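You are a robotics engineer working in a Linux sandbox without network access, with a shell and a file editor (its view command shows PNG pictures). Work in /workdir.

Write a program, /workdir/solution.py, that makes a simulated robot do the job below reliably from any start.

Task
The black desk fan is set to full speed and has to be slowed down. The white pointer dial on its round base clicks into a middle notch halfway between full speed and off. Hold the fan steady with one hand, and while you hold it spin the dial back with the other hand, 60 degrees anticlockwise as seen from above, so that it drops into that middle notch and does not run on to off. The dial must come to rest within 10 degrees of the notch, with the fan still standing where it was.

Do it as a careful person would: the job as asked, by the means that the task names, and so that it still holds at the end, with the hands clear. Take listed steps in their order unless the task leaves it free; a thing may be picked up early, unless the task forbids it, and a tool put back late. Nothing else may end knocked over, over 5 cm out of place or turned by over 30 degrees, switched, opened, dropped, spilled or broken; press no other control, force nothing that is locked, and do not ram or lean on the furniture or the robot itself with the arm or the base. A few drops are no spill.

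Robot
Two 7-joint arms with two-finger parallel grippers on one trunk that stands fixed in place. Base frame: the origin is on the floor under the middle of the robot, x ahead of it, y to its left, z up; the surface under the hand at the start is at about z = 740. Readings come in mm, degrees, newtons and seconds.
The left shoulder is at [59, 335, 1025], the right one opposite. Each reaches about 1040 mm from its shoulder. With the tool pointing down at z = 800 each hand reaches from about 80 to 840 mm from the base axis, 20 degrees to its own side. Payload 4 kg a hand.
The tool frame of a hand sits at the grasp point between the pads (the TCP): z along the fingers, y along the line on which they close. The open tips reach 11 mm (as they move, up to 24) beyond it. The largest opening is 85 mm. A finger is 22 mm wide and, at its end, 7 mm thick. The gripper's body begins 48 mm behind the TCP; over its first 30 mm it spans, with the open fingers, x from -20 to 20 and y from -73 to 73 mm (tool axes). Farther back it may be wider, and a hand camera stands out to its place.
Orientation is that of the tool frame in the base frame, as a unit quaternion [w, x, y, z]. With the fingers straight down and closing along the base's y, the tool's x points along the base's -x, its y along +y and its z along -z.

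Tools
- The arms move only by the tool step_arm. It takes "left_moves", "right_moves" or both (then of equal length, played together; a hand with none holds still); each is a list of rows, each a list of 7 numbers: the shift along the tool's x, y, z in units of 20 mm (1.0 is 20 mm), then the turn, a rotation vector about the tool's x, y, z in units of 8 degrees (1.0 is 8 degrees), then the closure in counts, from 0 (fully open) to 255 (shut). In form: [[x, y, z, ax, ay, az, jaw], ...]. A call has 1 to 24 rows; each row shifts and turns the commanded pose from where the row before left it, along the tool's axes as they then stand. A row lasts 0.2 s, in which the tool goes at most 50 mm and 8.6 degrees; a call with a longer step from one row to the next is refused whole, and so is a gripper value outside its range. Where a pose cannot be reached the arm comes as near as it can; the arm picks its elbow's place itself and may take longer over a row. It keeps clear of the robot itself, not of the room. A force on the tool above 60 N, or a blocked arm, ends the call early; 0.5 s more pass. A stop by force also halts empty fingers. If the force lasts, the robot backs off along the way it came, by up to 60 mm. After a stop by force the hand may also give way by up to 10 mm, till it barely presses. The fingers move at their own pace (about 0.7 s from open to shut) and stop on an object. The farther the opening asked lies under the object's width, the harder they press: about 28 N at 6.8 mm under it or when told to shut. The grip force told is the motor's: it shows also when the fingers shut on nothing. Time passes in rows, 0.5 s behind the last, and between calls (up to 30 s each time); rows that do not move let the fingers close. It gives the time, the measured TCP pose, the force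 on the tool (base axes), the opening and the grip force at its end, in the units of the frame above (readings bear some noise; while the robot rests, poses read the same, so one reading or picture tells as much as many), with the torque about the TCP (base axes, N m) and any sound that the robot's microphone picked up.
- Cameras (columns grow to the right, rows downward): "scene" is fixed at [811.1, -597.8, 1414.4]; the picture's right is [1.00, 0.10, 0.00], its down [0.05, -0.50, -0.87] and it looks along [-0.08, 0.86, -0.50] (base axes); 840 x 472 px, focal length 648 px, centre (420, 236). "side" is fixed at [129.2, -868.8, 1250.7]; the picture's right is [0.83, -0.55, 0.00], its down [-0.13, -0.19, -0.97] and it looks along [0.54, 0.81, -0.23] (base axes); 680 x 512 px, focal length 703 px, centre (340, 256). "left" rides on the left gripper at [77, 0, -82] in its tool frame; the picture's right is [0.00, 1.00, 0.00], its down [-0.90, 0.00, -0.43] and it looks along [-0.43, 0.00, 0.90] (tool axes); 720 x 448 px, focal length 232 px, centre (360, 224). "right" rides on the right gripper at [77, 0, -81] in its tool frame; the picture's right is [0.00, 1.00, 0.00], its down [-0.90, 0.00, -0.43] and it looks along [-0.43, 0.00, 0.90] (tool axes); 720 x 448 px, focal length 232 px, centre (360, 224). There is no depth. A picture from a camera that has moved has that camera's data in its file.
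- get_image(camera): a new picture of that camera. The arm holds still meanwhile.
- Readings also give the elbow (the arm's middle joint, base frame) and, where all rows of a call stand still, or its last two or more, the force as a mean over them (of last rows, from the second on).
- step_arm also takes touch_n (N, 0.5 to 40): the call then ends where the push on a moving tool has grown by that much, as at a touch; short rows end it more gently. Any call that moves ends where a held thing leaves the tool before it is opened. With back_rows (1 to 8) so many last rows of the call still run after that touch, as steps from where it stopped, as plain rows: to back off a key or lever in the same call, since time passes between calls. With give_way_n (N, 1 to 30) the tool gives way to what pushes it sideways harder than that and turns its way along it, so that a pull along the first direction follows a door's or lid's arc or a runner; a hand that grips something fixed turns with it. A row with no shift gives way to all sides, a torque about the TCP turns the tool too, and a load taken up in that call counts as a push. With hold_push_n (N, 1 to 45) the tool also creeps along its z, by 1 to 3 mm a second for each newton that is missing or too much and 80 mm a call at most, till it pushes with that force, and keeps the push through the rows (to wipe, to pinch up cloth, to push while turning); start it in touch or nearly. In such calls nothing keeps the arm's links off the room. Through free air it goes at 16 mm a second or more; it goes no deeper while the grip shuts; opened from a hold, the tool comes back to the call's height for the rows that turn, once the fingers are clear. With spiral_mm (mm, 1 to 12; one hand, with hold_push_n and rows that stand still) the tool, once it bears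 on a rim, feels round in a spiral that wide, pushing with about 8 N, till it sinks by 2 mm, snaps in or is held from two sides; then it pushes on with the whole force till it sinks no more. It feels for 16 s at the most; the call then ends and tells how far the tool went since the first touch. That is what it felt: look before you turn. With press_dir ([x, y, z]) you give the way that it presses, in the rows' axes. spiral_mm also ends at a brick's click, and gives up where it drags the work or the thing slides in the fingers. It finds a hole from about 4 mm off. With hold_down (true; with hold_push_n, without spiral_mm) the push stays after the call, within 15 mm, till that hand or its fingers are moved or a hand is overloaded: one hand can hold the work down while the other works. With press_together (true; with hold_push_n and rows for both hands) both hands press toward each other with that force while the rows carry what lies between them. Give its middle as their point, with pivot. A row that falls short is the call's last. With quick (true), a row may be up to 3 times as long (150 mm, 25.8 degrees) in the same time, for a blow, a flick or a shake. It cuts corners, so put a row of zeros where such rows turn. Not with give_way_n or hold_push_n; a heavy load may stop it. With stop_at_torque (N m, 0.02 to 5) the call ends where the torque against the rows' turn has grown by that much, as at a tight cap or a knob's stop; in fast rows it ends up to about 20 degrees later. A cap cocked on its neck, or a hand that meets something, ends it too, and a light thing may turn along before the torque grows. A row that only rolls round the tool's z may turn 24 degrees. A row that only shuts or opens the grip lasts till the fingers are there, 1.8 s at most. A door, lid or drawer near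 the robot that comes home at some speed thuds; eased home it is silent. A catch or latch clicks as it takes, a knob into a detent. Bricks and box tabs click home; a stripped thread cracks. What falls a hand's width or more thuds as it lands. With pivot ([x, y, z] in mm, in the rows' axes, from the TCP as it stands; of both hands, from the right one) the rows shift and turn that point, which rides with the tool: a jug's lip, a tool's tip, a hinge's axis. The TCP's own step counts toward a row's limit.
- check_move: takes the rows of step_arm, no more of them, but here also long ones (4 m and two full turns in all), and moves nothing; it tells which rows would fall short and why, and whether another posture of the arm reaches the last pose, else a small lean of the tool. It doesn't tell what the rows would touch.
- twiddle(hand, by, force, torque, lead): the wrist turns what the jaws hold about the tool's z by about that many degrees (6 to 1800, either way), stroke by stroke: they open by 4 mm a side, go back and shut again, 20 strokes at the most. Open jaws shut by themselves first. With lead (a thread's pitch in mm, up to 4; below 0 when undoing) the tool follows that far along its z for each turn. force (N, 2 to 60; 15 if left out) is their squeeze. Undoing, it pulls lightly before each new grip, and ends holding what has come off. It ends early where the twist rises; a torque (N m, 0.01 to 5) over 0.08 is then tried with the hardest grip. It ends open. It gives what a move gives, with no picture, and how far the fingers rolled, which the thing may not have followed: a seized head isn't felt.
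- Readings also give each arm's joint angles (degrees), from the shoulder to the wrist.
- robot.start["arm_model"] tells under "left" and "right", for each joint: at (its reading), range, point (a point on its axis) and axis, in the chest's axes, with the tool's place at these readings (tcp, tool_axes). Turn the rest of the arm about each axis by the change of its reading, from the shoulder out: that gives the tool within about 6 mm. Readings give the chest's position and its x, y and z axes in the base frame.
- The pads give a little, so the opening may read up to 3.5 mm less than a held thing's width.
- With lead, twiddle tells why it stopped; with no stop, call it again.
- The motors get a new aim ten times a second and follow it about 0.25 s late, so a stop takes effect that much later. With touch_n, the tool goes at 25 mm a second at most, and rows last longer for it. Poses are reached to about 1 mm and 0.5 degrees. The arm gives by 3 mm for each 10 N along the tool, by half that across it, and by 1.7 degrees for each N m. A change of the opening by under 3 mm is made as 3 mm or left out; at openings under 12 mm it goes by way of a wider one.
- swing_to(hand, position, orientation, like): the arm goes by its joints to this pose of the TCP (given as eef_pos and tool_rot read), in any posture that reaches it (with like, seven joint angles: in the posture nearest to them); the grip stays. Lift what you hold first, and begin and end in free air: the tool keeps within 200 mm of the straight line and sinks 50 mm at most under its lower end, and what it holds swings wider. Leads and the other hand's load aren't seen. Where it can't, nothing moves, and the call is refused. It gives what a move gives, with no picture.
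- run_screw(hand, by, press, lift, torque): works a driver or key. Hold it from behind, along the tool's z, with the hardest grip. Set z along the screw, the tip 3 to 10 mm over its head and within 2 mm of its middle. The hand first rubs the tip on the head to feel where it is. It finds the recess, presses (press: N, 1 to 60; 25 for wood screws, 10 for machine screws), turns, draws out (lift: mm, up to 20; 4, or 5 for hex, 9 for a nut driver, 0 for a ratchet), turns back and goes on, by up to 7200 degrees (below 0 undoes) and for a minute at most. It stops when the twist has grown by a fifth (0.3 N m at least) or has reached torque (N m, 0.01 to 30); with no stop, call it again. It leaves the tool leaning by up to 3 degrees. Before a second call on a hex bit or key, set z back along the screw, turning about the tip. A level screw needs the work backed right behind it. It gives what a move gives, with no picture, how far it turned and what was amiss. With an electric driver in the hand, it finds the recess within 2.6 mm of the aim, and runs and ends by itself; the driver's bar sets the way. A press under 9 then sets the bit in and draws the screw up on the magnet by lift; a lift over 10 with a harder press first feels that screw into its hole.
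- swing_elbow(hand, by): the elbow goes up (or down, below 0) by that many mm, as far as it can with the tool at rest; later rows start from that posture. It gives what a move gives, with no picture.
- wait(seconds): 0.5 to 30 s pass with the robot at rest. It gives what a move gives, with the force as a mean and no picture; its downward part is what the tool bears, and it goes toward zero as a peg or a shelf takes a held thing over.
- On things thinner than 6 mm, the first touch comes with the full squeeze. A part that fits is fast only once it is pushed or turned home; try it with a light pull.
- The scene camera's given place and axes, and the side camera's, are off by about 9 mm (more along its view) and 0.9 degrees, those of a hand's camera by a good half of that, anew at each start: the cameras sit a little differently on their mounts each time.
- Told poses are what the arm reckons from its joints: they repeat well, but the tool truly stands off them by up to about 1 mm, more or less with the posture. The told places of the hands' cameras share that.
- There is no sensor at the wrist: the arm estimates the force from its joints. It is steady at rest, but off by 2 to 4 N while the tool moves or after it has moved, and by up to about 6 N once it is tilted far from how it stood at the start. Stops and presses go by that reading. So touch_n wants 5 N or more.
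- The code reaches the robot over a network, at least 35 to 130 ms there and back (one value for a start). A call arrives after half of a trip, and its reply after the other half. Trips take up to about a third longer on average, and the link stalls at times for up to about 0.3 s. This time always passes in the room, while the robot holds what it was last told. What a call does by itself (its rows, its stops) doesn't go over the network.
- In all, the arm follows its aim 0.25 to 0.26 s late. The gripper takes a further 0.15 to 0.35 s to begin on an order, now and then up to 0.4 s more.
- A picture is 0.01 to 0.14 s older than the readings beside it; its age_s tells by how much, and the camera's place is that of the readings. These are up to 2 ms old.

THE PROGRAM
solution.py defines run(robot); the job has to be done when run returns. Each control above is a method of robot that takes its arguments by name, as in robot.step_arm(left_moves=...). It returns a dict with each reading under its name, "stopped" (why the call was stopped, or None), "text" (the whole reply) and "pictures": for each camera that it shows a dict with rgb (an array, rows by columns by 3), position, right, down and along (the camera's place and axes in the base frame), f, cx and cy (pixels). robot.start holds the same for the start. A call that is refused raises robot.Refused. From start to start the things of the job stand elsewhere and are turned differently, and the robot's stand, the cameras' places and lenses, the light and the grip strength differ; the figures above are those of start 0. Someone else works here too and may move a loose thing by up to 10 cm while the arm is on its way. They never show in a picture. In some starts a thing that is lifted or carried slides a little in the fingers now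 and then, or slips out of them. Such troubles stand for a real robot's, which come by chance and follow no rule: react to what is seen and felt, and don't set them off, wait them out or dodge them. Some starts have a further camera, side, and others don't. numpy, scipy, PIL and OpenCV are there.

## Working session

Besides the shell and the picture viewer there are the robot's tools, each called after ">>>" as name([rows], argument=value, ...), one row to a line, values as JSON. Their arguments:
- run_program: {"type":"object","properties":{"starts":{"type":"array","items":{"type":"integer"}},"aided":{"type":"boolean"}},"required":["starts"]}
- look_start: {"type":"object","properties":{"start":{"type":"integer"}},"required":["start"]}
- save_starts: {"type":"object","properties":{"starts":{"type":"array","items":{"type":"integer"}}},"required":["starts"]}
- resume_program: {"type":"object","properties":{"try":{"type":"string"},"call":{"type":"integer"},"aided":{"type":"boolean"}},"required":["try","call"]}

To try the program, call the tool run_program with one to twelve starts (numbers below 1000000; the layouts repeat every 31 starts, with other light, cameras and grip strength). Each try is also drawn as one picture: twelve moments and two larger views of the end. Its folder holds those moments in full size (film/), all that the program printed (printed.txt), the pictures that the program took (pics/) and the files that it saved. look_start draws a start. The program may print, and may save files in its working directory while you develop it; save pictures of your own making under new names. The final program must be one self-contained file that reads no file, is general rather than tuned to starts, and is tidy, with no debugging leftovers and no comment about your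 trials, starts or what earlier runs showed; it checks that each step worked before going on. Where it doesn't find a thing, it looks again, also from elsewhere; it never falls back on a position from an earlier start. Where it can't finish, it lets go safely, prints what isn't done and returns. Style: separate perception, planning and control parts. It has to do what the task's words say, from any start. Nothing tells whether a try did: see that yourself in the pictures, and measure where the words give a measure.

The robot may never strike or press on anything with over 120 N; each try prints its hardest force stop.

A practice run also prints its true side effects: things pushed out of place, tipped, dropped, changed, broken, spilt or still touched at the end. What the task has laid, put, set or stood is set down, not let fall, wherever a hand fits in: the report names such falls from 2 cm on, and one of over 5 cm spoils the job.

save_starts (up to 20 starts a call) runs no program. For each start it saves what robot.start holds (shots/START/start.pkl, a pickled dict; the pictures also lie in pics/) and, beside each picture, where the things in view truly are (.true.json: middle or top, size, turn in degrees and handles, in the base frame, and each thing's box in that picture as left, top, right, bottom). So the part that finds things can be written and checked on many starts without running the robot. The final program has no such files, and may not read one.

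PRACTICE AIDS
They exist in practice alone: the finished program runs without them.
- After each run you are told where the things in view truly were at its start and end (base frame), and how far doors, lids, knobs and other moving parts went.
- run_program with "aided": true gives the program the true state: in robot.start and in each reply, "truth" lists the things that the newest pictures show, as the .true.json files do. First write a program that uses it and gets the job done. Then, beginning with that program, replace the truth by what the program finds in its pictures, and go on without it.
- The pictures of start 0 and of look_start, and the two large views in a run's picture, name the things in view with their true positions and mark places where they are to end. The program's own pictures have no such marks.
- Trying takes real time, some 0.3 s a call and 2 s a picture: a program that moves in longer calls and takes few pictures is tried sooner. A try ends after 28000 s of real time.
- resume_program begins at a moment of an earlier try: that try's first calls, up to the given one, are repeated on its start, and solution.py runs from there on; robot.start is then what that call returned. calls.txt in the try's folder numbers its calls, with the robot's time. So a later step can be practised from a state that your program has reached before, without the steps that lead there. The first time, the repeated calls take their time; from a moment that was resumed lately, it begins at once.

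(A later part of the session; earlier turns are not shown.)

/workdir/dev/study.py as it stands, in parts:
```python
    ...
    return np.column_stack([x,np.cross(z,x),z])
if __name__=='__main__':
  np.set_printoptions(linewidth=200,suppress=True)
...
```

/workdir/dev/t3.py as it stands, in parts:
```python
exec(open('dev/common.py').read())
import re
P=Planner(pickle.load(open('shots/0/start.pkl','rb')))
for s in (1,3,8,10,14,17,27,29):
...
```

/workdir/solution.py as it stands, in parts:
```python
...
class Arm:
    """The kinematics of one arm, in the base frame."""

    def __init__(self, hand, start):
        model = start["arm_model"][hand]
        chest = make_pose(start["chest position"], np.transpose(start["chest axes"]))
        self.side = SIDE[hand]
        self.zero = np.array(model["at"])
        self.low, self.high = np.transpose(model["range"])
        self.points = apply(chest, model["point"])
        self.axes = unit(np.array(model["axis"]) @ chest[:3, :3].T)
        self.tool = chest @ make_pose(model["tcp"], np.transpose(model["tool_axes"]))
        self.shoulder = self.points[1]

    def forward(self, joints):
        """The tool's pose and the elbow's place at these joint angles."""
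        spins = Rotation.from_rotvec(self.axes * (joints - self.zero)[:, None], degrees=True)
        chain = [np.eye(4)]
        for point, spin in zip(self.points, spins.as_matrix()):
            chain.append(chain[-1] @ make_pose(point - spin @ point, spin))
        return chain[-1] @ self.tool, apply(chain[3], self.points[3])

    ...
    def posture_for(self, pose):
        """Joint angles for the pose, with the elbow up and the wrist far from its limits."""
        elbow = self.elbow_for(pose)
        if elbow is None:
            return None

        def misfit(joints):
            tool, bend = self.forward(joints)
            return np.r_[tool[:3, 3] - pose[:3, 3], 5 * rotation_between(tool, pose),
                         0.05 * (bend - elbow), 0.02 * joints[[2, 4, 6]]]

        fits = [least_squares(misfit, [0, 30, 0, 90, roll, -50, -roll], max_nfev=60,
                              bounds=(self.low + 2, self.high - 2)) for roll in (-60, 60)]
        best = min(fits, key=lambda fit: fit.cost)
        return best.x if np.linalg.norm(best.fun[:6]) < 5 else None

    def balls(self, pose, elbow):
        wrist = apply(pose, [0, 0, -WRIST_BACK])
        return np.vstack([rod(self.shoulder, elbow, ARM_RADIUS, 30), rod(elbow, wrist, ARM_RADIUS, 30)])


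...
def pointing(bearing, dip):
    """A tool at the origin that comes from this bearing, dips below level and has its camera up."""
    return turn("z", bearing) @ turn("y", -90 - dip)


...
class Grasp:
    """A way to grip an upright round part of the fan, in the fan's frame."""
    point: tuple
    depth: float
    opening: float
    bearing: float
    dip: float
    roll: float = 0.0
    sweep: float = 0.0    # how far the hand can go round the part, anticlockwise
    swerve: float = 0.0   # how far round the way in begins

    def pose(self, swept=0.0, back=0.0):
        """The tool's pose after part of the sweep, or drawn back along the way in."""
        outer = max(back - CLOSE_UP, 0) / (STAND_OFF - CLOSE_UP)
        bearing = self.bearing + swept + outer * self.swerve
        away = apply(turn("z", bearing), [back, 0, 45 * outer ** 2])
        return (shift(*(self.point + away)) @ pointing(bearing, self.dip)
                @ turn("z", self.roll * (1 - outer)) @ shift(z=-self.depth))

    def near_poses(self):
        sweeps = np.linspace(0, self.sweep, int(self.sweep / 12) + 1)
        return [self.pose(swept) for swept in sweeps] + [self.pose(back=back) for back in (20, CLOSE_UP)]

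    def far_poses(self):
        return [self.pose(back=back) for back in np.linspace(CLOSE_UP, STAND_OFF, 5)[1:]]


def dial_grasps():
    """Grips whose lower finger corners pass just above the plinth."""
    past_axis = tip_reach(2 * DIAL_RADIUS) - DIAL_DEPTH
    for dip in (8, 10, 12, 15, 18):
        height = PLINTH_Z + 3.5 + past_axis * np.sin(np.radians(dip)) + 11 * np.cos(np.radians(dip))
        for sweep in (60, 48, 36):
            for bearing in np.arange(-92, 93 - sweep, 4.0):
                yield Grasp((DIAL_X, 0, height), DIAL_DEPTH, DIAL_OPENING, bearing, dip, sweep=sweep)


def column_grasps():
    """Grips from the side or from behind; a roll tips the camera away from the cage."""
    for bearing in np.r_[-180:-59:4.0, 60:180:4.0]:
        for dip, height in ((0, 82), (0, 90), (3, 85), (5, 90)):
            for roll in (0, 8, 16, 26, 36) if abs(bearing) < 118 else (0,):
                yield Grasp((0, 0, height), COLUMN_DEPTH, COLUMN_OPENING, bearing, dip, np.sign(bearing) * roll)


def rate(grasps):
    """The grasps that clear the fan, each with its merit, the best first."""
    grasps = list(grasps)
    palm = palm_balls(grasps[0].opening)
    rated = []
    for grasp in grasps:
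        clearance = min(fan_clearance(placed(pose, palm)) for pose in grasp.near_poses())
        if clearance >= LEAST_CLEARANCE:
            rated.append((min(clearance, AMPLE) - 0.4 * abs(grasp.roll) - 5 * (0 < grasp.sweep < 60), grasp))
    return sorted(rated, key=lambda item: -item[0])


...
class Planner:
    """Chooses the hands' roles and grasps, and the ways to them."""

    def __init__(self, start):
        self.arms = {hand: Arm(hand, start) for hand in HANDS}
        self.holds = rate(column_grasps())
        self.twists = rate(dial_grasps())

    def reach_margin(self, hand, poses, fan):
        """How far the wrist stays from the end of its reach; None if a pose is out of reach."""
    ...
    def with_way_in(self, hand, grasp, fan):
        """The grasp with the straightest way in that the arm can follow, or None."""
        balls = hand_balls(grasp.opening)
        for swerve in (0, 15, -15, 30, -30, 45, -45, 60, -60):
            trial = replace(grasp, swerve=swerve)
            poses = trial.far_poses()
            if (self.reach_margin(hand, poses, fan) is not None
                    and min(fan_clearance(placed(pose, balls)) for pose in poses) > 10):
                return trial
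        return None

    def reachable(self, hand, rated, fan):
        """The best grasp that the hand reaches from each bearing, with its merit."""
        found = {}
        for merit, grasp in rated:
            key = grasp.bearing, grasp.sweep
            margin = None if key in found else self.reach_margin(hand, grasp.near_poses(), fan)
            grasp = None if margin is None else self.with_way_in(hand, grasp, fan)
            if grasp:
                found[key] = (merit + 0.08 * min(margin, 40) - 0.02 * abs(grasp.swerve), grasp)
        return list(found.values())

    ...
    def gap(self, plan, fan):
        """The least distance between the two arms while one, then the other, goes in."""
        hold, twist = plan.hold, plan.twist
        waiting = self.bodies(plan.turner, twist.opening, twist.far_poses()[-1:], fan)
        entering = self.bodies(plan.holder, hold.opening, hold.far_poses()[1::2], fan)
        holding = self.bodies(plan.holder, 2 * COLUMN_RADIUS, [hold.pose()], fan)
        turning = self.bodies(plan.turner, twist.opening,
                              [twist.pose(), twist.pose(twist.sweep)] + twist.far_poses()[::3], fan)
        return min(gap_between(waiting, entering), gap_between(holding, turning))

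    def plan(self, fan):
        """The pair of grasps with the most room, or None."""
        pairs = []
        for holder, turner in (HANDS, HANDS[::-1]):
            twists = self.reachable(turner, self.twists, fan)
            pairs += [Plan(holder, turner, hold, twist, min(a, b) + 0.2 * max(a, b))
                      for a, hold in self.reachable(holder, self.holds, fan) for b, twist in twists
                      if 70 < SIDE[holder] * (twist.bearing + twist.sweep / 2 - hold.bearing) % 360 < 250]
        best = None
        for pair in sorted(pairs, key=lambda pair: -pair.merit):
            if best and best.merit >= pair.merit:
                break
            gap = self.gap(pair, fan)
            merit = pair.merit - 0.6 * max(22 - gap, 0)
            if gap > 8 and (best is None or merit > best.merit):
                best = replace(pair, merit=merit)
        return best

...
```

```bash
cd /workdir && cat > dev/p_geom.py <<'E'
"""Slow a desk fan down: one hand holds its column, the other turns the dial to the middle notch.

Lengths are in mm and angles in degrees. Poses are 4 x 4 matrices. The fan's frame stands on the
table under the column, with x toward the fan's front and z up.
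"""
from dataclasses import dataclass, replace
from itertools import product

import cv2
import numpy as np
from scipy.ndimage import map_coordinates
from scipy.optimize import least_squares
from scipy.spatial.distance import cdist
from scipy.spatial.transform import Rotation

HANDS = ("left", "right")
SIDE = {"left": 1, "right": -1}
TABLE_Z = 740.0
FULL_OPENING = 85.2

# The fan's shape, in its own frame.
BASE_RADIUS = 106.0
COLUMN_RADIUS = 15.5
HUB_Z = 265.0
CAGE_X, CAGE_RADIUS = 40.0, 131.0
DIAL_X, DIAL_RADIUS = 65.0, 16.0
PLINTH_RADIUS, PLINTH_Z = 34.0, 36.0
DIAL_TOP, RIDGE_TOP = 50.0, 59.0
CORD_EXIT = (0.0, 88.0, 12.0)
FULL_SPEED, MIDDLE_NOTCH = 60.0, 120.0  # where the pointer points, anticlockwise from the front


# ---------------------------------------------------------------------------------------------
# Geometry
# ---------------------------------------------------------------------------------------------

def make_pose(position=(0, 0, 0), rotation=np.eye(3)):
    pose = np.eye(4)
    pose[:3, :3], pose[:3, 3] = rotation, position
    return pose


def turn(axis, degrees):
    return make_pose(rotation=Rotation.from_euler(axis, degrees, degrees=True).as_matrix())


def shift(x=0.0, y=0.0, z=0.0):
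    return make_pose((x, y, z))


def apply(pose, points):
    return np.asarray(points) @ pose[:3, :3].T + pose[:3, 3]


def rotation_between(start, end):
    """The rotation vector, in degrees and in the axes of start, that leads to end."""
    return Rotation.from_matrix(start[:3, :3].T @ end[:3, :3]).as_rotvec(degrees=True)


def separation(start, end):
    """How far two poses lie apart, with a degree counting as a millimetre."""
    return np.linalg.norm(np.r_[end[:3, 3] - start[:3, 3], rotation_between(start, end)])


def straight_path(start, end, step=30.0, step_turn=7.0):
    """Evenly spaced poses from just after start up to end."""
    move, spin = end[:3, 3] - start[:3, 3], rotation_between(start, end)
    count = int(max(np.linalg.norm(move) / step, np.linalg.norm(spin) / step_turn)) + 1
    return [make_pose(start[:3, 3] + part * move,
                      start[:3, :3] @ Rotation.from_rotvec(part * spin, degrees=True).as_matrix())
            for part in np.arange(1, count + 1) / count]


def wrap(degrees, period=360.0):
    return (degrees + period / 2) % period - period / 2


def unit(vectors):
    return vectors / np.linalg.norm(vectors, axis=-1, keepdims=True)


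@dataclass(frozen=True)
class Fan:
    """Where the fan's column stands, and which way the fan faces."""
    x: float
    y: float
    facing: float

    @property
    def pose(self):
        return shift(self.x, self.y, TABLE_Z) @ turn("z", self.facing)

    def distance_to(self, other):
        """How far the column or the dial, whichever is farther, lies from that of the other."""
        parts = [[0, 0, 0], [DIAL_X, 0, 0]]
        return np.linalg.norm(apply(self.pose, parts) - apply(other.pose, parts), axis=1).max()


# Bodies are sets of balls: rows of x, y, z and radius.

WRIST_BACK = 309.5  # from the TCP back to the wrist's centre


def rod(start, end, radius, step=9.0):
    count = int(np.linalg.norm(np.subtract(end, start)) / step) + 2
    return np.c_[np.linspace(start, end, count), np.full(count, radius)]


def box_edges(low, high, step=9.0):
    ticks = [np.linspace(a, b, int((b - a) / step) + 2) for a, b in zip(low, high)]
    grid = np.stack(np.meshgrid(*ticks), -1).reshape(-1, 3)
    on_edge = (np.isclose(grid, low) | np.isclose(grid, high)).sum(1) >= 2
    return np.c_[grid[on_edge], np.zeros(on_edge.sum())]


def placed(pose, balls):
    return np.c_[apply(pose, balls[:, :3]), balls[:, 3]]


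def both_sides(balls):
    return [balls, balls * [1, -1, 1, 1]]


def tip_reach(opening):
    """How far the finger tips stand beyond the TCP: they swing forward as they close."""
    return np.sqrt(57.5 ** 2 - (opening / 2 - 5.6) ** 2) - 33.0


def pad_balls(opening):
    reach = tip_reach(opening)
    return box_edges([-11, opening / 2, reach - 38], [11, opening / 2 + 7.5, reach])


def linkage_balls(opening):
    half, reach = opening / 2, tip_reach(opening)
    crank = np.arctan2(reach + 33, half - 5.6) - 0.99
    pivots = [(13, -77), (half + 7.5, reach - 44.5), (half + 25.5, reach - 51),
              (30.6 + 31.7 * np.cos(crank), -83.5 + 31.7 * np.sin(crank)), (30.6, -83.5)]
    return np.vstack([rod([x, *a], [x, *b], 7) for a, b in zip(pivots, pivots[1:]) for x in (-12, 12)])


def housing_balls():
    around = np.radians(np.arange(0, 360, 20))
    return np.vstack([box_edges([-16, -30, -100], [16, 30, -48]),
                      np.c_[35 * np.cos(around), 35 * np.sin(around), np.tile([-104, 3], (len(around), 1))]])


def palm_balls(opening):
    """Everything behind the pads: linkage, housing, cameras and wrist."""
    return np.vstack(both_sides(linkage_balls(opening)) + [
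        housing_balls(),
        box_edges([-54, -16, -119], [-33, 16, -82]),
        placed(shift(83, 0, -96) @ turn("y", -25.5), box_edges([-12] * 3, [12] * 3)),
        rod([40, 0, -120], [75, 0, -103], 6),
        box_edges([35, -46, -164], [78, 46, -141], 15),
        rod([0, 0, -135], [0, 0, -270], 39, 18),
        [[0, 0, -WRIST_BACK, 55]]])


def hand_balls(opening):
    return np.vstack(both_sides(pad_balls(opening)) + [palm_balls(opening)])
E
cat > dev/p_plan.py <<'E'


# ---------------------------------------------------------------------------------------------
# Planning
# ---------------------------------------------------------------------------------------------

UPPER_ARM, FOREARM, ARM_RADIUS = 421.0, 314.5, 48.0
WRIST_REACH = (275.0, 724.0)               # usable distances between shoulder and wrist
DIAL_OPENING, COLUMN_OPENING = 54.0, 60.0  # of the jaws on the way in
DIAL_DEPTH, COLUMN_DEPTH = 14.0, 12.0      # where the gripped axis lies along the tool's z
STAND_OFF, CLOSE_UP = 200.0, 55.0          # where the way in begins, and where it becomes straight
LEAST_CLEARANCE, AMPLE_CLEARANCE = 3.0, 18.0
CORD_HEADINGS, CORD_RISE = (-58.0, -25.0), 24.0  # a taut cord rises to the wall on the right


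class Arm:
    """The kinematics of one arm, in the base frame."""

    def __init__(self, hand, start):
        model = start["arm_model"][hand]
        chest = make_pose(start["chest position"], np.transpose(start["chest axes"]))
        self.side = SIDE[hand]
        self.zero = np.array(model["at"])
        self.low, self.high = np.transpose(model["range"])
        self.points = apply(chest, model["point"])
        self.axes = unit(np.array(model["axis"]) @ chest[:3, :3].T)
        self.tool = chest @ make_pose(model["tcp"], np.transpose(model["tool_axes"]))
        self.shoulder = self.points[1]

    def forward(self, joints):
        """The tool's pose and the elbow's place at these joint angles."""
        spins = Rotation.from_rotvec(self.axes * (joints - self.zero)[:, None], degrees=True)
        chain = [np.eye(4)]
        for point, spin in zip(self.points, spins.as_matrix()):
            chain.append(chain[-1] @ make_pose(point - spin @ point, spin))
        return chain[-1] @ self.tool, apply(chain[3], self.points[3])

    def span(self, pose):
        return np.linalg.norm(apply(pose, [0, 0, -WRIST_BACK]) - self.shoulder)

    def elbow_for(self, pose):
        """The highest elbow with which the arm reaches the pose, clear of the trunk, or None."""
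        wrist, span = apply(pose, [0, 0, -WRIST_BACK]), self.span(pose)
        if not WRIST_REACH[0] < span < WRIST_REACH[1] or wrist[0] < 170 or abs(wrist[1]) > 640:
            return None
        along = (wrist - self.shoulder) / span
        up = unit(np.array([0, 0, 1.0]) - along[2] * along)
        outward = self.side * np.cross(up, along)
        foot = (span ** 2 + UPPER_ARM ** 2 - FOREARM ** 2) / (2 * span)
        for lean in np.radians([10, -10, 30, -30, 50]):
            elbow = self.shoulder + foot * along + np.sqrt(UPPER_ARM ** 2 - foot ** 2) * (
                np.cos(lean) * up + np.sin(lean) * outward)
            if unit(wrist - elbow) @ pose[:3, 2] > np.cos(np.radians(108)):
                return elbow
        return None

    def reaches(self, poses):
        return all(self.elbow_for(pose) is not None for pose in poses)

    def posture_for(self, pose):
        """Joint angles for the pose, with the elbow up and the wrist far from its limits."""
        elbow = self.elbow_for(pose)

        def misfit(joints):
            tool, bend = self.forward(joints)
            return np.r_[tool[:3, 3] - pose[:3, 3], 5 * rotation_between(tool, pose),
                         0.05 * (bend - elbow), 0.02 * joints[[2, 4, 6]]]

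        roll = 60 * self.side
        return least_squares(misfit, [0, 10, 0, 110, roll, -50, -roll], bounds=(self.low, self.high)).x

    def body(self, hand, pose, elbow=None):
        """The balls of the hand and of the arm behind it."""
        elbow = self.elbow_for(pose) if elbow is None else elbow
        return np.vstack([placed(pose, hand), rod(self.shoulder, elbow, ARM_RADIUS, 30),
                          rod(elbow, apply(pose, [0, 0, -WRIST_BACK]), ARM_RADIUS, 30)])


def gap_between(balls, others):
    return (cdist(balls[:, :3], others[:, :3]) - balls[:, 3:] - others[:, 3]).min()


def corner_distance(first, second):
    """The signed distance from a square corner, given those from its two faces."""
    return np.hypot(np.maximum(first, 0), np.maximum(second, 0)) + np.minimum(np.maximum(first, second), 0)


def drum_distance(radial, axial, radius, half_length, rounding=0.0):
    return corner_distance(radial - radius + rounding, np.abs(axial) - half_length + rounding) - rounding


def fan_clearance(balls):
    """The least distance of balls, given in the fan's frame, from the fan."""
    x, y, z, size = balls.T
    from_hub, from_column = np.hypot(y, z - HUB_Z), np.hypot(x, y)
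    from_dial = np.hypot(x - DIAL_X, y)
    dome = 37 - 25 * np.minimum(from_column / BASE_RADIUS, 1) ** 2
    return (np.minimum.reduce([
        corner_distance(from_column - BASE_RADIUS, z - dome),
        drum_distance(from_column, z - 100, COLUMN_RADIUS + 1, 100),
        drum_distance(from_dial, z, PLINTH_RADIUS, PLINTH_Z),
        drum_distance(from_dial, z, DIAL_RADIUS, RIDGE_TOP),
        drum_distance(from_hub, x - CAGE_X, CAGE_RADIUS, 47, 40),
        np.hypot(from_hub - CAGE_RADIUS, x - CAGE_X) - 3.5,
        drum_distance(from_hub, x + 60, 51, 55, 15),
        drum_distance(np.hypot(x + 25, y), z - 195, 36, 30, 5)]) - size).min()


def cord_clearance(balls, fan):
    """The least distance of balls, given in the fan's frame, from where the cord may hang."""
    x, y, z = (balls[:, :3] - CORD_EXIT).T
    heading, along = np.degrees(np.arctan2(y, x)) + fan.facing, np.hypot(x, y)
    off = np.abs(wrap(heading - np.mean(CORD_HEADINGS))) - np.ptp(CORD_HEADINGS) / 2
    beside = along * np.sin(np.radians(np.minimum(off, 90)))
    above = z * np.cos(np.radians(CORD_RISE)) - along * np.sin(np.radians(CORD_RISE))
    return (corner_distance(beside, above) - balls[:, 3]).min()


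def pointing(bearing, dip):
    """A tool at the origin that comes from this bearing, dips below level and has its camera up."""
    return turn("z", bearing) @ turn("y", -90 - dip)


def skyline_pose(hand, wrist_roll):
    """A pose, near to how the hand starts, in which its camera sees the fingers against the wall."""
    return shift(400, 370 * SIDE[hand], 1170) @ pointing(180, 38) @ turn("z", 180 + 30 * np.sign(wrist_roll))


def lookout_poses(hand):
    """Poses above the fan's height from which the camera overlooks the table."""
    views = {"left": [(390, 390, 1180, 137, 25), (500, 400, 1200, 118, 25), (450, 260, 1260, 152, 35)],
             "right": [(390, -390, 1180, 231, 25), (520, -370, 1200, 246, 25), (450, -220, 1260, 212, 35)]}
    return [shift(x, y, z) @ pointing(bearing, dip) for x, y, z, bearing, dip in views[hand]]


def arc_round(fan, start, goal, wider, higher):
    """Poses that lead round the fan on the robot's side, bulging outward and upward."""
    x, y, z = (np.array([start[:3, 3], goal[:3, 3]]) - [fan.x, fan.y, 0]).T
    ends = np.c_[np.hypot(x, y), np.arctan2(y, x) % (2 * np.pi), z]
    spin, poses = rotation_between(start, goal), []
    for part in np.linspace(0, 1, 15)[1:]:
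        radius, bearing, height = (ends[0] + part * (ends[1] - ends[0])
                                   + np.sin(np.pi * part) * np.array([wider, 0, higher]))
        poses.append(make_pose([fan.x + radius * np.cos(bearing), fan.y + radius * np.sin(bearing), height],
                               start[:3, :3] @ Rotation.from_rotvec(part * spin, degrees=True).as_matrix()))
    return poses


@dataclass(frozen=True)
class Grasp:
    """A way to grip an upright round part of the fan, in the fan's frame."""
    point: tuple
    depth: float
    opening: float
    bearing: float
    dip: float
    roll: float = 0.0
    sweep: float = 0.0    # how far the hand can go round the part, anticlockwise
    swerve: float = 0.0   # how far round the way in begins

    def pose(self, swept=0.0, back=0.0):
        """The tool's pose after part of the sweep, or drawn back along the way in."""
        outer = max(back - CLOSE_UP, 0) / (STAND_OFF - CLOSE_UP)
        bearing = self.bearing + swept + outer * self.swerve
        away = apply(turn("z", bearing), [back, 0, 45 * outer ** 2])
        return (shift(*(self.point + away)) @ pointing(bearing, self.dip)
                @ turn("z", self.roll * (1 - outer)) @ shift(z=-self.depth))

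    def near_poses(self):
        sweeps = np.linspace(0, self.sweep, int(self.sweep / 12) + 1)
        return [self.pose(swept) for swept in sweeps] + [self.pose(back=back) for back in (20, CLOSE_UP)]

    def far_poses(self):
        return [self.pose(back=back) for back in np.linspace(CLOSE_UP, STAND_OFF, 5)[1:]]


def dial_grasps():
    """Grips whose lower finger corners pass just above the plinth."""
    past_axis = tip_reach(2 * DIAL_RADIUS) - DIAL_DEPTH
    for dip in (8, 10, 12, 15, 18):
        height = PLINTH_Z + 3.5 + past_axis * np.sin(np.radians(dip)) + 11 * np.cos(np.radians(dip))
        for sweep in (60, 48, 36, 24):
            for bearing in np.arange(-96, 97 - sweep, 4.0):
                yield Grasp((DIAL_X, 0, height), DIAL_DEPTH, DIAL_OPENING, bearing, dip, sweep=sweep)


def column_grasps():
    """Grips from the side or from behind; a roll tips the camera away from the cage."""
    for bearing in np.r_[-180:-59:4.0, 60:180:4.0]:
        for dip, height in ((0, 82), (3, 85), (0, 90), (5, 90), (0, 100), (0, 108)):
            for roll in (0, 8, 16, 26, 36) if abs(bearing) < 110 else (0,):
                yield Grasp((0, 0, height), COLUMN_DEPTH, COLUMN_OPENING, bearing, dip, np.sign(bearing) * roll)


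def rate(grasps):
    """The grasps that clear the fan, each with its merit, the best first."""
    grasps = list(grasps)
    palm = palm_balls(grasps[0].opening)
    rated = []
    for grasp in grasps:
        clearance = min(fan_clearance(placed(pose, palm)) for pose in grasp.near_poses())
        extra_strokes = np.ceil((MIDDLE_NOTCH - FULL_SPEED) / grasp.sweep) - 1 if grasp.sweep else 0
        if clearance >= LEAST_CLEARANCE:
            rated.append((min(clearance, AMPLE_CLEARANCE) - 0.4 * abs(grasp.roll) - 5 * extra_strokes, grasp))
    return sorted(rated, key=lambda item: -item[0])


@dataclass(frozen=True)
class Plan:
    holder: str
    turner: str
    hold: Grasp
    twist: Grasp
    merit: float

    @property
    def grasps(self):
        return {self.holder: self.hold, self.turner: self.twist}


class Planner:
    """Chooses the hands' roles and grasps, and the ways to them."""

    def __init__(self, start):
        self.arms = {hand: Arm(hand, start) for hand in HANDS}
        self.balls = {opening: hand_balls(opening)
                      for opening in (FULL_OPENING, DIAL_OPENING, COLUMN_OPENING, 2 * COLUMN_RADIUS)}
        self.holds = rate(column_grasps())
        self.twists = rate(dial_grasps())

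    def disfavour(self, grasp):
        """Lower the merit of a grasp that met something, and of those like it."""
        for rated in (self.holds, self.twists):
            rated[:] = sorted(((merit - 8 * (other.depth == grasp.depth
                                             and abs(wrap(other.bearing - grasp.bearing)) < 10), other)
                               for merit, other in rated), key=lambda item: -item[0])

    def with_way_in(self, hand, grasp, fan):
        """The grasp with the straightest way in that the arm can follow, or None."""
        for swerve in (0, 15, -15, 30, -30, 45, -45, 60, -60):
            trial = replace(grasp, swerve=swerve)
            poses = trial.far_poses()
            if (self.arms[hand].reaches(fan.pose @ pose for pose in poses)
                    and min(fan_clearance(placed(pose, self.balls[grasp.opening])) for pose in poses) > 10):
                return trial
        return None

    def reachable(self, hand, rated, fan):
        """The best grasp that the hand reaches from each bearing, with its merit."""
        arm, found = self.arms[hand], {}
        for merit, grasp in rated:
            best = found.get((grasp.bearing, grasp.sweep), (-np.inf,))[0]
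            if merit <= best:
                continue
            poses = grasp.near_poses()
            if not arm.reaches(fan.pose @ pose for pose in poses):
                continue
            stretch = max(arm.span(fan.pose @ pose) for pose in poses) - WRIST_REACH[1]
            cord = min(cord_clearance(placed(pose, self.balls[grasp.opening]), fan) for pose in poses)
            merit -= 0.08 * max(stretch + 40, 0) + 0.5 * max(10 - cord, 0)
            grasp = self.with_way_in(hand, grasp, fan) if merit > best else None
            if grasp:
                found[grasp.bearing, grasp.sweep] = (merit, grasp)
        return [(merit - 0.02 * abs(grasp.swerve), grasp) for merit, grasp in found.values()]

    def gap(self, plan, fan):
        """The least distance between the two arms while one, then the other, goes in."""
        def bodies(hand, opening, poses):
            return np.vstack([self.arms[hand].body(self.balls[opening], fan.pose @ pose) for pose in poses])

        hold, twist = plan.hold, plan.twist
        waiting = bodies(plan.turner, twist.opening, twist.far_poses()[-1:])
        entering = bodies(plan.holder, hold.opening, hold.far_poses()[1::2])
        holding = bodies(plan.holder, 2 * COLUMN_RADIUS, [hold.pose()])
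        turning = bodies(plan.turner, twist.opening, [twist.pose(), twist.pose(twist.sweep)] + twist.far_poses()[::3])
        return min(gap_between(waiting, entering), gap_between(holding, turning))

    def plan(self, fan):
        """The pair of grasps with the most room, or None."""
        pairs = []
        for holder, turner in (HANDS, HANDS[::-1]):
            twists = self.reachable(turner, self.twists, fan)
            pairs += [Plan(holder, turner, hold, twist, min(a, b) + 0.2 * max(a, b))
                      for a, hold in self.reachable(holder, self.holds, fan) for b, twist in twists
                      if 70 < SIDE[holder] * (twist.bearing + twist.sweep / 2 - hold.bearing) % 360 < 250]
        best = None
        for pair in sorted(pairs, key=lambda pair: -pair.merit):
            if best and best.merit >= pair.merit:
                break
            gap = self.gap(pair, fan)
            merit = pair.merit - 0.6 * max(22 - gap, 0)
            if gap > 8 and (best is None or merit > best.merit):
                best = replace(pair, merit=merit)
        return best

    def transit(self, hand, start, goal, fan, other_arm):
        """The roomiest path to the goal past the fan and the other arm, or None."""
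        arm, to_fan = self.arms[hand], np.linalg.inv(fan.pose)
        best, best_merit = None, -np.inf
        for wider, higher in product((0, 60, 120, -40), (0, 80, 160)):
            path = arc_round(fan, start, goal, wider, higher)
            if not arm.reaches(path):
                continue
            bodies = [arm.body(self.balls[FULL_OPENING], pose) for pose in path]
            room = min(min(fan_clearance(placed(to_fan, body)), 2 * gap_between(body[::2], other_arm[::2]))
                       for body in bodies)
            merit = min(room, 120) - 0.05 * (abs(wider) + higher)
            if room > 20 and merit > best_merit:
                best, best_merit = path, merit
        return best
E
cat > dev/common.py <<'E'
import pickle,json,glob,sys,time,os
from PIL import Image,ImageDraw
exec(open('dev/p_geom.py').read()+(open('dev/p_see.py').read() if os.path.exists('dev/p_see.py') else '')+open('dev/p_plan.py').read())
def load(run): return pickle.load(open(run+'/shots.pkl','rb'))
def true_fan(tr):
    f=tr['desk fan']; k=tr['desk fan speed dial']; a=np.radians(f['yaw']-90)
    c=(np.array(f['handles'][0][:2])+np.array(k['pivot'][:2])-65*np.array([np.cos(a),np.sin(a)]))/2
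    return Fan(*c,(f['yaw']-90)%360)
def true_pointer(tr): return 180-tr['desk fan speed dial']['now']
def layout(s):
    t=json.load(open(f'shots/{s}/pics/000_scene.true.json'))['things']
    f=[x for x in t if x['name']=='desk fan'][0]
    return Fan(*f['handles'][0][:2], (f['yaw']-90)%360)
def cam_pose(p): return make_pose(p['position'],np.transpose([p['right'],p['down'],p['along']]))
def proj(p,P,cam=None):
    q=apply(np.linalg.inv(cam_pose(p) if cam is None else cam),P); return np.c_[p['cx']+p['f']*q[:,0]/q[:,2],p['cy']+p['f']*q[:,1]/q[:,2]]
E
cat > dev/t_plan.py <<'E'
exec(open('dev/common.py').read())
d=pickle.load(open('shots/0/start.pkl','rb'))
t=time.time(); P=Planner(d); print(time.time()-t,len(P.holds),len(P.twists))
for h in HANDS:
    for p in lookout_poses(h): print(h,P.arms[h].span(p),apply(p,[0,0,-WRIST_BACK]).round(),P.arms[h].posture_for(p).round())
def show(s,f):
    t=time.time(); p=P.plan(f); t=time.time()-t
    if p is None: print(s,f,'none',t); return
    cl=lambda g:min(fan_clearance(placed(q,palm_balls(g.opening))) for q in g.near_poses())
    cc=lambda g:min(cord_clearance(placed(q,hand_balls(g.opening)),f) for q in g.near_poses()+g.far_poses())
    rm=lambda h,g:724-max(P.arms[h].span(f.pose@q) for q in g.near_poses())
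    at={h:lookout_poses(h)[0] for h in HANDS}; tr=[]
    for h,g in p.grasps.items():
        o=HANDS[1-HANDS.index(h)]; ob=P.arms[o].body(P.balls[FULL_OPENING],at[o]); goal=f.pose@g.pose(back=STAND_OFF)
        path=P.transit(h,at[h],goal,f,ob); at[h]=goal
        tr.append(path and [round(min(fan_clearance(placed(np.linalg.inv(f.pose),P.arms[h].body(P.balls[FULL_OPENING],q))) for q in pp)) for pp in (path,path[-1:])])
    h,w=p.hold,p.twist
    print(s,round(f.x),round(f.y),round(f.facing),'hold',p.holder,h.bearing,h.dip,h.point[2],h.roll,'sw',h.swerve,'cl %.0f cord %.0f rm %.0f'%(cl(h),cc(h),rm(p.holder,h)),'| twist',w.bearing,w.sweep,w.dip,'sw',w.swerve,'cl %.0f cord %.0f rm %.0f'%(cl(w),cc(w),rm(p.turner,w)),'gap %.0f t %.1f'%(P.gap(p,f),t),tr)
if __name__=='__main__' and len(sys.argv)==1:
    for s in sorted(range(31),key=lambda s:layout(s).facing): show(s,layout(s))
else:
    for x,y in ((600,30),(750,130),(780,0),(880,60)):
        for a in (30,45,60,120,180,240,300,315,330): show('',Fan(x,y,a))
E
python dev/t_plan.py > view/t1.txt & python dev/t_plan.py x > view/t2.txt; wait; cat view/t1.txt; tail -n +8 view/t2.txt
```

```text
2.5676095485687256 524 586
left 397.60665010938766 [ 185.  581. 1311.] [ 14.  -7.  73. 117. 124. -86. -64.]Traceback (most recent call last):
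  File "/workdir/dev/t_plan.py", line 5, in <module>
    for p in lookout_poses(h): print(h,P.arms[h].span(p),apply(p,[0,0,-WRIST_BACK]).round(),P.arms[h].posture_for(p).round())
                                                                                            ~~~~~~~~~~~~~~~~~~~~~^^^
  File "<string>", line 231, in posture_for
    return func(*args, **kwargs)
    vector_fun = VectorFunction(
        fun_wrapped,
    ...<6 lines>...
        workers=workers
    )
    self._update_fun()
    ~~~~~~~~~~~~~~~~^^
    self.f = self.fun_wrapped(xp_copy(self.x))
             ~~~~~~~~~~~~~~~~^^^^^^^^^^^^^^^^^
    return np.atleast_1d(self.fun(x))
                         ~~~~~~~~^^^
    return self.f(x, *self.args, **self.kwargs)
           ~~~~~~^^^^^^^^^^^^^^^^^^^^^^^^^^^^^^
  File "<string>", line 228, in misfit
TypeError: unsupported operand type(s) for -: 'float' and 'NoneType'
Traceback (most recent call last):
  File "/workdir/dev/t_plan.py", line 5, in <module>
    for p in lookout_poses(h): print(h,P.arms[h].span(p),apply(p,[0,0,-WRIST_BACK]).round(),P.arms[h].posture_for(p).round())
                                                                                            ~~~~~~~~~~~~~~~~~~~~~^^^
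  File "<string>", line 231, in posture_for
  File "<string>", line 228, in misfit
TypeError: unsupported operand type(s) for -: 'float' and 'NoneType'
```

```bash
cd /workdir && cat > dev/t4.py <<'E'
exec(open('dev/common.py').read())
d=pickle.load(open('shots/0/start.pkl','rb'))
for h in HANDS:
    A=Arm(h,d)
    for w in ((300,560,1250),(300,600,1300),(330,580,1400),(300,620,1380),(280,620,1250),(350,600,1350),(380,450,1400),(480,600,1380)):
        w=np.array(w)*[1,SIDE[h],1]; b=np.degrees(np.arctan2(w[1]-70,w[0]-760))%360
        dip=30
        p=shift(*w)@pointing(b,dip)@shift(z=WRIST_BACK)
        print(h,w,round(b),p[:3,3].round(),round(A.span(p)),A.posture_for(p).round(),A.elbow_for(p).round())
E
python dev/t4.py
```

```text
left [ 300  560 1250] 133 [ 483.  365. 1095.] 399 [-71.  14. -32. 115. 120. -66. -61.] [  83.  428. 1435.]
left [ 300  600 1300] 131 [ 476.  398. 1145.] 451 [-74.  13. -31. 104. 125. -77. -68.] [  76.  426. 1436.]
left [ 330  580 1400] 130 [ 503.  375. 1245.] 523 [-71.  10. -34.  89. 125. -83. -85.] [  71.  405. 1440.]
left [ 300  620 1380] 130 [ 472.  414. 1225.] 515 [-76.  11. -31.  91. 126. -88. -79.] [  68.  415. 1438.]
left [ 280  620 1250] 131 [ 456.  418. 1095.] 425 [-73.  17. -26. 110. 125. -75. -58.] [  85.  450. 1429.]
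left [ 350  600 1350] 128 [ 514.  388. 1195.] 510 [-63.  15. -26.  92. 125. -81. -77.] [  98.  431. 1433.]
left [ 380  450 1400] 135 [ 570.  260. 1245.] 507 [-61.   7. -46.  93. 126. -60. -99.] [  74.  389. 1442.]
left [ 480  600 1380] 118 [ 605.  363. 1225.] 611 [-40.  27. -13.  67. 126. -88. -87.] [ 197.  464. 1401.]
right [ 300 -560 1250] 234 [ 458. -344. 1095.] 399 [ 90. -15. 128. 117. -53.  69. 120.] [  83. -428. 1435.]
right [ 300 -600 1300] 236 [ 452. -379. 1145.] 451 [ 86. -15. 127. 107. -49.  79. 113.] [  76. -426. 1436.]
right [ 330 -580 1400] 237 [ 478. -356. 1245.] 523 [ 84. -12. 118.  91. -49.  86.  96.] [  71. -406. 1440.]
right [ 300 -620 1380] 236 [ 449. -397. 1225.] 515 [ 81. -13. 123.  93. -48.  91. 102.] [  68. -415. 1438.]
right [ 280 -620 1250] 235 [ 433. -400. 1095.] 425 [ 90. -18. 137. 112. -47.  77. 122.] [  85. -451. 1429.]
right [ 350 -600 1350] 239 [ 490. -371. 1195.] 510 [ 97. -16. 132.  94. -48.  84. 104.] [  98. -431. 1433.]
right [ 380 -450 1400] 234 [ 538. -234. 1245.] 507 [-67.   9. -53.  93. -54.  66.  85.] [  74. -389. 1442.]
right [ 480 -600 1380] 247 [ 583. -353. 1225.] 611 [-43.  27. -18.  67. -52.  92.  95.] [ 197. -464. 1401.]
```

```bash
cd /workdir && python - <<'E'
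s=open('dev/p_plan.py').read()
s=s.replace('''        roll = 60 * self.side
        return least_squares(misfit, [0, 10, 0, 110, roll, -50, -roll], bounds=(self.low, self.high)).x
''','''        return least_squares(misfit, [-60, 20, -20, 90, 120, -80, -70], bounds=(self.low, self.high)).x
''')
s=s.replace('''    views = {"left": [(390, 390, 1180, 137, 25), (500, 400, 1200, 118, 25), (450, 260, 1260, 152, 35)],
             "right": [(390, -390, 1180, 231, 25), (520, -370, 1200, 246, 25), (450, -220, 1260, 212, 35)]}
''','''    views = {"left": [(490, 400, 1210, 131, 32), (620, 380, 1220, 112, 36), (500, 220, 1250, 158, 42)],
             "right": [(480, -380, 1210, 236, 32), (620, -350, 1220, 254, 36), (500, -180, 1250, 214, 42)]}
''')
s=s.replace("shift(400, 370 * SIDE[hand], 1170) @ pointing(180, 38)","shift(420, 380 * SIDE[hand], 1190) @ pointing(180, 38)")
open('dev/p_plan.py','w').write(s)
E
python dev/t_plan.py > view/t1.txt & python dev/t_plan.py x > view/t2.txt; wait; cat view/t1.txt; tail -n +8 view/t2.txt
```

```text
1.9184510707855225 524 586
left 507.79250049685197 [ 318.  598. 1374.] [-73.  11. -32.  92. 127. -83. -81.]
left 660.9874609207602 [ 526.  612. 1402.] [-35.  34.  -9.  52. 130. -98. -90.]
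left 489.3610269350583 [ 287.  306. 1457.] [  27.  -13.   15.   98.  173.  -47. -166.]
right 515.6257857643217 [ 333. -598. 1374.] [-68.  12. -29.  91. 128. -87. -78.]
right 670.3388011284298 [ 551. -591. 1402.] [ -31.   36.   -8.   48.  130. -101.  -90.]
right 500.18525327688377 [ 309. -309. 1457.] [  32.  -10.   21.   96.  161.  -50. -149.]
8 781 95 74 hold right 140.0 0 100 0.0 sw 0 cl 29 cord 12 rm 172 | twist 32.0 36 10 sw 15 cl 13 cord 33 rm 37 gap 25 t 1.7 [[122, 122], [148, 150]]
27 909 30 74 hold right 152.0 0 108 0.0 sw 0 cl 22 cord 12 rm 59 | twist 52.0 36 8 sw 0 cl 7 cord 17 rm 19 gap 23 t 1.2 [[111, 111], [146, 146]]
22 859 48 98 hold right 124.0 5 90 0.0 sw 0 cl 29 cord 13 rm 114 | twist 16.0 36 15 sw 0 cl 17 cord 50 rm 41 gap 21 t 1.2 [[131, 131], [179, 179]]
25 822 -3 100 hold right 128.0 0 108 0.0 sw 0 cl 22 cord 9 rm 141 | twist 4.0 60 10 sw 0 cl 14 cord 39 rm 26 gap 23 t 1.4 [[127, 127], [182, 182]]
16 797 78 103 hold right 124.0 0 108 0.0 sw 0 cl 20 cord 11 rm 148 | twist 0.0 60 12 sw 15 cl 15 cord 43 rm 42 gap 23 t 1.2 [[125, 125], [180, 180]]
5 772 31 129 hold right 116.0 0 108 0.0 sw 0 cl 17 cord 12 rm 116 | twist -36.0 60 18 sw 0 cl 19 cord 75 rm 49 gap 42 t 1.3 [[115, 115], [159, 159]]
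19 775 64 145 hold right 108.0 0 100 0.0 sw 0 cl 17 cord 7 rm 69 | twist -40.0 60 18 sw 0 cl 19 cord 75 rm 123 gap 31 t 1.1 [[110, 110], [155, 155]]
0 834 67 149 hold right 104.0 5 90 8.0 sw 0 cl 18 cord 11 rm 16 | twist -40.0 60 18 sw 0 cl 19 cord 75 rm 89 gap 26 t 1.3 [[111, 111], [155, 155]]
15 842 58 154 hold right 92.0 3 85 16.0 sw 0 cl 17 cord 9 rm 39 | twist -48.0 60 15 sw 0 cl 17 cord 76 rm 67 gap 21 t 2.1 [[102, 102], [148, 148]]
2 754 29 157 hold right 104.0 5 90 8.0 sw 0 cl 18 cord 6 rm 56 | twist -40.0 60 18 sw 0 cl 19 cord 75 rm 211 gap 26 t 1.7 [[111, 111], [155, 155]]
13 786 53 171 hold right 88.0 0 90 16.0 sw 0 cl 14 cord 6 rm 27 | twist -52.0 60 15 sw 0 cl 17 cord 77 rm 192 gap 23 t 1.7 [[98, 98], [144, 144]]
23 789 81 172 hold right 84.0 0 90 16.0 sw 0 cl 11 cord 10 rm 35 | twist -52.0 60 15 sw 0 cl 17 cord 77 rm 193 gap 22 t 1.7 [[97, 97], [143, 144]]
14 789 100 173 hold right 88.0 0 90 16.0 sw 0 cl 14 cord 6 rm 7 | twist -52.0 60 15 sw 0 cl 17 cord 77 rm 197 gap 23 t 1.7 [[98, 98], [142, 144]]
1 787 26 177 hold right 84.0 0 90 16.0 sw 0 cl 11 cord 8 rm 18 | twist -52.0 60 15 sw 0 cl 17 cord 77 rm 216 gap 22 t 1.3 [[97, 97], [144, 144]]
3 726 100 191 hold left -100.0 3 85 -8.0 sw 15 cl 17 cord 84 rm 25 | twist -16.0 60 18 sw -15 cl 18 cord 59 rm 169 gap 21 t 2.5 [[98, 99], None]
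28 771 87 201 hold left -104.0 0 90 -0.0 sw 0 cl 16 cord 84 rm 19 | twist -16.0 60 18 sw 0 cl 18 cord 59 rm 173 gap 22 t 2.1 [[96, 112], [178, 178]]
20 774 134 202 hold left -104.0 0 90 -0.0 sw 15 cl 16 cord 84 rm 13 | twist -16.0 60 18 sw 0 cl 18 cord 59 rm 154 gap 22 t 1.7 [[98, 99], [178, 178]]
10 563 17 208 hold left -140.0 3 85 -0.0 sw 15 cl 20 cord 67 rm 53 | twist 24.0 36 10 sw 15 cl 14 cord 43 rm 254 gap 23 t 3.3 [[133, 135], [156, 158]]
26 761 132 218 hold left -112.0 3 85 -0.0 sw 0 cl 20 cord 79 rm 75 | twist -36.0 60 18 sw 0 cl 19 cord 75 rm 168 gap 24 t 1.5 [[98, 121], [153, 159]]
30 711 118 231 hold left -136.0 3 85 -0.0 sw 0 cl 20 cord 68 rm 60 | twist -36.0 60 18 sw 0 cl 19 cord 75 rm 166 gap 22 t 1.7 [[109, 133], None]
9 887 73 235 hold left -116.0 5 90 -0.0 sw 0 cl 23 cord 79 rm 31 | twist -44.0 60 18 sw 0 cl 18 cord 75 rm 18 gap 24 t 2.0 [[122, 122], [151, 151]]
29 584 68 242 hold left -164.0 3 85 -0.0 sw 0 cl 20 cord 62 rm 86 | twist -16.0 60 18 sw 30 cl 18 cord 57 rm 128 gap 30 t 5.4 [[117, 122], [180, 180]]
21 726 134 259 hold left -164.0 3 85 -0.0 sw 15 cl 20 cord 62 rm 42 | twist -44.0 60 18 sw 0 cl 18 cord 75 rm 23 gap 21 t 2.7 [[118, 126], None]
11 700 48 262 hold left -172.0 3 85 -0.0 sw 0 cl 20 cord 62 rm 52 | twist -44.0 60 18 sw 15 cl 18 cord 73 rm 36 gap 24 t 1.8 [[120, 122], [166, 166]]
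17 906 93 262 hold left -144.0 5 90 -0.0 sw 0 cl 28 cord 68 rm 7 | twist -64.0 36 10 sw 0 cl 14 cord 89 rm 42 gap 19 t 1.4 [[124, 124], [136, 136]]
4 718 167 264 hold left -168.0 3 85 -0.0 sw 30 cl 20 cord 62 rm 46 | twist -52.0 60 15 sw 0 cl 17 cord 76 rm 33 gap 21 t 1.6 [[119, 132], None]
12 850 96 275 hold left -164.0 5 90 -0.0 sw 0 cl 18 cord 64 rm 25 | twist -68.0 36 10 sw 0 cl 13 cord 83 rm 44 gap 23 t 1.2 [[119, 119], [133, 133]]
6 699 150 277 hold left -180.0 3 85 -0.0 sw 15 cl 20 cord 59 rm 75 | twist -64.0 60 12 sw 0 cl 14 cord 74 rm 31 gap 24 t 1.5 [[112, 122], None]
7 772 15 281 hold left -180.0 3 85 -0.0 sw 0 cl 20 cord 59 rm 47 | twist -60.0 36 12 sw 0 cl 15 cord 76 rm 49 gap 24 t 0.9 [[123, 123], [138, 138]]
24 745 140 282 hold left -172.0 3 85 -0.0 sw 0 cl 20 cord 62 rm 110 | twist -52.0 36 15 sw 0 cl 17 cord 73 rm 23 gap 23 t 1.4 [[97, 122], [144, 144]]
18 803 26 285 hold left -176.0 3 85 -0.0 sw 0 cl 20 cord 62 rm 59 | twist -68.0 36 10 sw 0 cl 13 cord 75 rm 33 gap 23 t 1.1 [[122, 122], [133, 133]]
 600 30 30 hold right -156.0 0 100 -0.0 sw 0 cl 25 cord 17 rm 313 | twist 48.0 24 10 sw 15 cl 12 cord -12 rm 20 gap 33 t 3.2 [None, [126, 137]]
 600 30 45 hold right 176.0 0 100 0.0 sw 15 cl 18 cord 11 rm 341 | twist 28.0 24 15 sw 15 cl 17 cord 8 rm 8 gap 34 t 2.9 [None, [142, 153]]
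 600 30 60 hold right 148.0 0 100 0.0 sw 30 cl 29 cord 11 rm 342 | twist 16.0 36 15 sw 15 cl 17 cord 28 rm 37 gap 29 t 3.6 [[114, 114], [156, 165]]
 600 30 120 hold right 120.0 0 108 0.0 sw 0 cl 19 cord 11 rm 296 | twist -40.0 60 18 sw 0 cl 19 cord 75 rm 128 gap 42 t 2.1 [[120, 120], [154, 155]]
 600 30 180 hold right 96.0 0 90 8.0 sw 0 cl 15 cord -1 rm 112 | twist -56.0 60 12 sw -15 cl 15 cord 78 rm 324 gap 22 t 3.7 [[103, 103], [127, 131]]
 600 30 240 hold left -164.0 3 85 -0.0 sw 0 cl 20 cord 62 rm 64 | twist -16.0 60 18 sw 30 cl 18 cord 57 rm 126 gap 30 t 4.5 [[120, 122], [180, 180]]
 600 30 300 hold left -180.0 3 85 -0.0 sw 0 cl 20 cord 59 rm 301 | twist -52.0 36 15 sw 0 cl 17 cord 46 rm 58 gap 24 t 1.9 [[117, 123], [141, 144]]
 600 30 315 hold left 152.0 3 85 0.0 sw 0 cl 20 cord 47 rm 241 | twist -68.0 36 10 sw 0 cl 13 cord 28 rm 42 gap 22 t 1.7 [[118, 124], [129, 133]]
 600 30 330 hold left 160.0 3 85 0.0 sw -15 cl 20 cord 48 rm 338 | twist -72.0 24 10 sw 0 cl 12 cord 5 rm 37 gap 23 t 2.4 [[121, 127], [127, 131]]
 Fan(x=750, y=130, facing=30) none 1.4843707084655762
 750 130 45 hold right 164.0 0 100 0.0 sw 0 cl 20 cord 19 rm 178 | twist 60.0 24 8 sw 15 cl 8 cord -3 rm 27 gap 26 t 1.4 [None, [121, 129]]
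 750 130 60 hold right 152.0 0 108 0.0 sw 0 cl 22 cord 16 rm 183 | twist 48.0 36 8 sw 15 cl 8 cord 13 rm 54 gap 26 t 1.0 [None, [129, 137]]
 750 130 120 hold right 120.0 0 108 0.0 sw 0 cl 19 cord 11 rm 135 | twist -16.0 60 18 sw 15 cl 18 cord 59 rm 104 gap 31 t 1.2 [[120, 120], [184, 184]]
 750 130 180 hold left -88.0 3 85 -16.0 sw 15 cl 14 cord 88 rm 2 | twist 4.0 36 18 sw 0 cl 19 cord 63 rm 162 gap 22 t 2.1 [[79, 97], None]
 750 130 240 hold left -136.0 3 85 -0.0 sw 0 cl 20 cord 68 rm 75 | twist -36.0 60 18 sw 0 cl 19 cord 75 rm 76 gap 22 t 1.8 [[111, 133], None]
 750 130 300 hold left -180.0 3 85 -0.0 sw 0 cl 20 cord 59 rm 158 | twist -72.0 36 10 sw 0 cl 12 cord 58 rm 6 gap 24 t 1.3 [[118, 123], [131, 131]]
 750 130 315 hold left -180.0 3 85 -0.0 sw 0 cl 20 cord 59 rm 225 | twist -80.0 24 8 sw 0 cl 9 cord 41 rm 15 gap 22 t 1.9 [[118, 123], [126, 126]]
 Fan(x=750, y=130, facing=330) none 1.0470819473266602
 Fan(x=780, y=0, facing=30) none 1.310532808303833
 780 0 45 hold right 164.0 0 100 0.0 sw 0 cl 20 cord 19 rm 214 | twist 64.0 24 8 sw 0 cl 7 cord -3 rm 35 gap 23 t 1.3 [None, [137, 137]]
 780 0 60 hold right 152.0 0 108 0.0 sw 0 cl 22 cord 16 rm 215 | twist 48.0 36 8 sw 0 cl 8 cord 13 rm 43 gap 26 t 1.1 [[109, 111], [150, 150]]
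 780 0 120 hold right 120.0 0 108 0.0 sw 0 cl 19 cord 11 rm 134 | twist -24.0 60 18 sw 0 cl 19 cord 67 rm 54 gap 40 t 1.3 [[120, 120], [171, 171]]
 780 0 180 hold left -84.0 0 90 -16.0 sw 0 cl 11 cord 90 rm 10 | twist -8.0 60 15 sw 0 cl 17 cord 50 rm 190 gap 22 t 1.1 [[97, 97], [181, 183]]
 780 0 240 hold left -136.0 3 85 -0.0 sw 0 cl 20 cord 68 rm 55 | twist -36.0 60 18 sw 15 cl 19 cord 75 rm 54 gap 22 t 1.3 [[133, 133], [174, 174]]
 780 0 300 hold left 156.0 5 90 0.0 sw 0 cl 23 cord 52 rm 17 | twist -84.0 36 8 sw 0 cl 8 cord 62 rm 43 gap 22 t 1.2 [[120, 120], [124, 124]]
 780 0 315 hold left 144.0 5 90 0.0 sw 0 cl 28 cord 52 rm 33 | twist -88.0 24 8 sw 0 cl 7 cord 43 rm 35 gap 19 t 1.8 [[124, 124], [122, 122]]
 Fan(x=780, y=0, facing=330) none 0.8262302875518799
 Fan(x=880, y=60, facing=30) none 1.211704969406128
 Fan(x=880, y=60, facing=45) none 1.165635108947754
 880 60 60 hold right 152.0 0 108 0.0 sw 0 cl 22 cord 16 rm 106 | twist 64.0 24 8 sw 0 cl 7 cord 10 rm 23 gap 23 t 1.3 [[111, 111], [137, 137]]
 880 60 120 hold right 120.0 0 108 0.0 sw 0 cl 19 cord 11 rm 31 | twist -8.0 60 15 sw 0 cl 17 cord 50 rm 33 gap 25 t 1.1 [[120, 120], [183, 183]]
 880 60 180 hold left -64.0 0 82 -26.0 sw 0 cl 9 cord 81 rm 14 | twist 20.0 36 12 sw 0 cl 15 cord 46 rm 107 gap 22 t 1.2 [[100, 100], [173, 176]]
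 880 60 240 hold left -120.0 5 90 -0.0 sw 0 cl 28 cord 77 rm 43 | twist -52.0 60 15 sw 0 cl 17 cord 77 rm 35 gap 20 t 1.0 [[126, 126], [144, 144]]
 880 60 300 hold left -168.0 3 85 -0.0 sw 0 cl 20 cord 62 rm 90 | twist -84.0 24 8 sw 0 cl 8 cord 67 rm 3 gap 19 t 1.0 [[122, 122], [124, 124]]
 Fan(x=880, y=60, facing=315) none 0.732313871383667
 Fan(x=880, y=60, facing=330) none 0.7799303531646729
```

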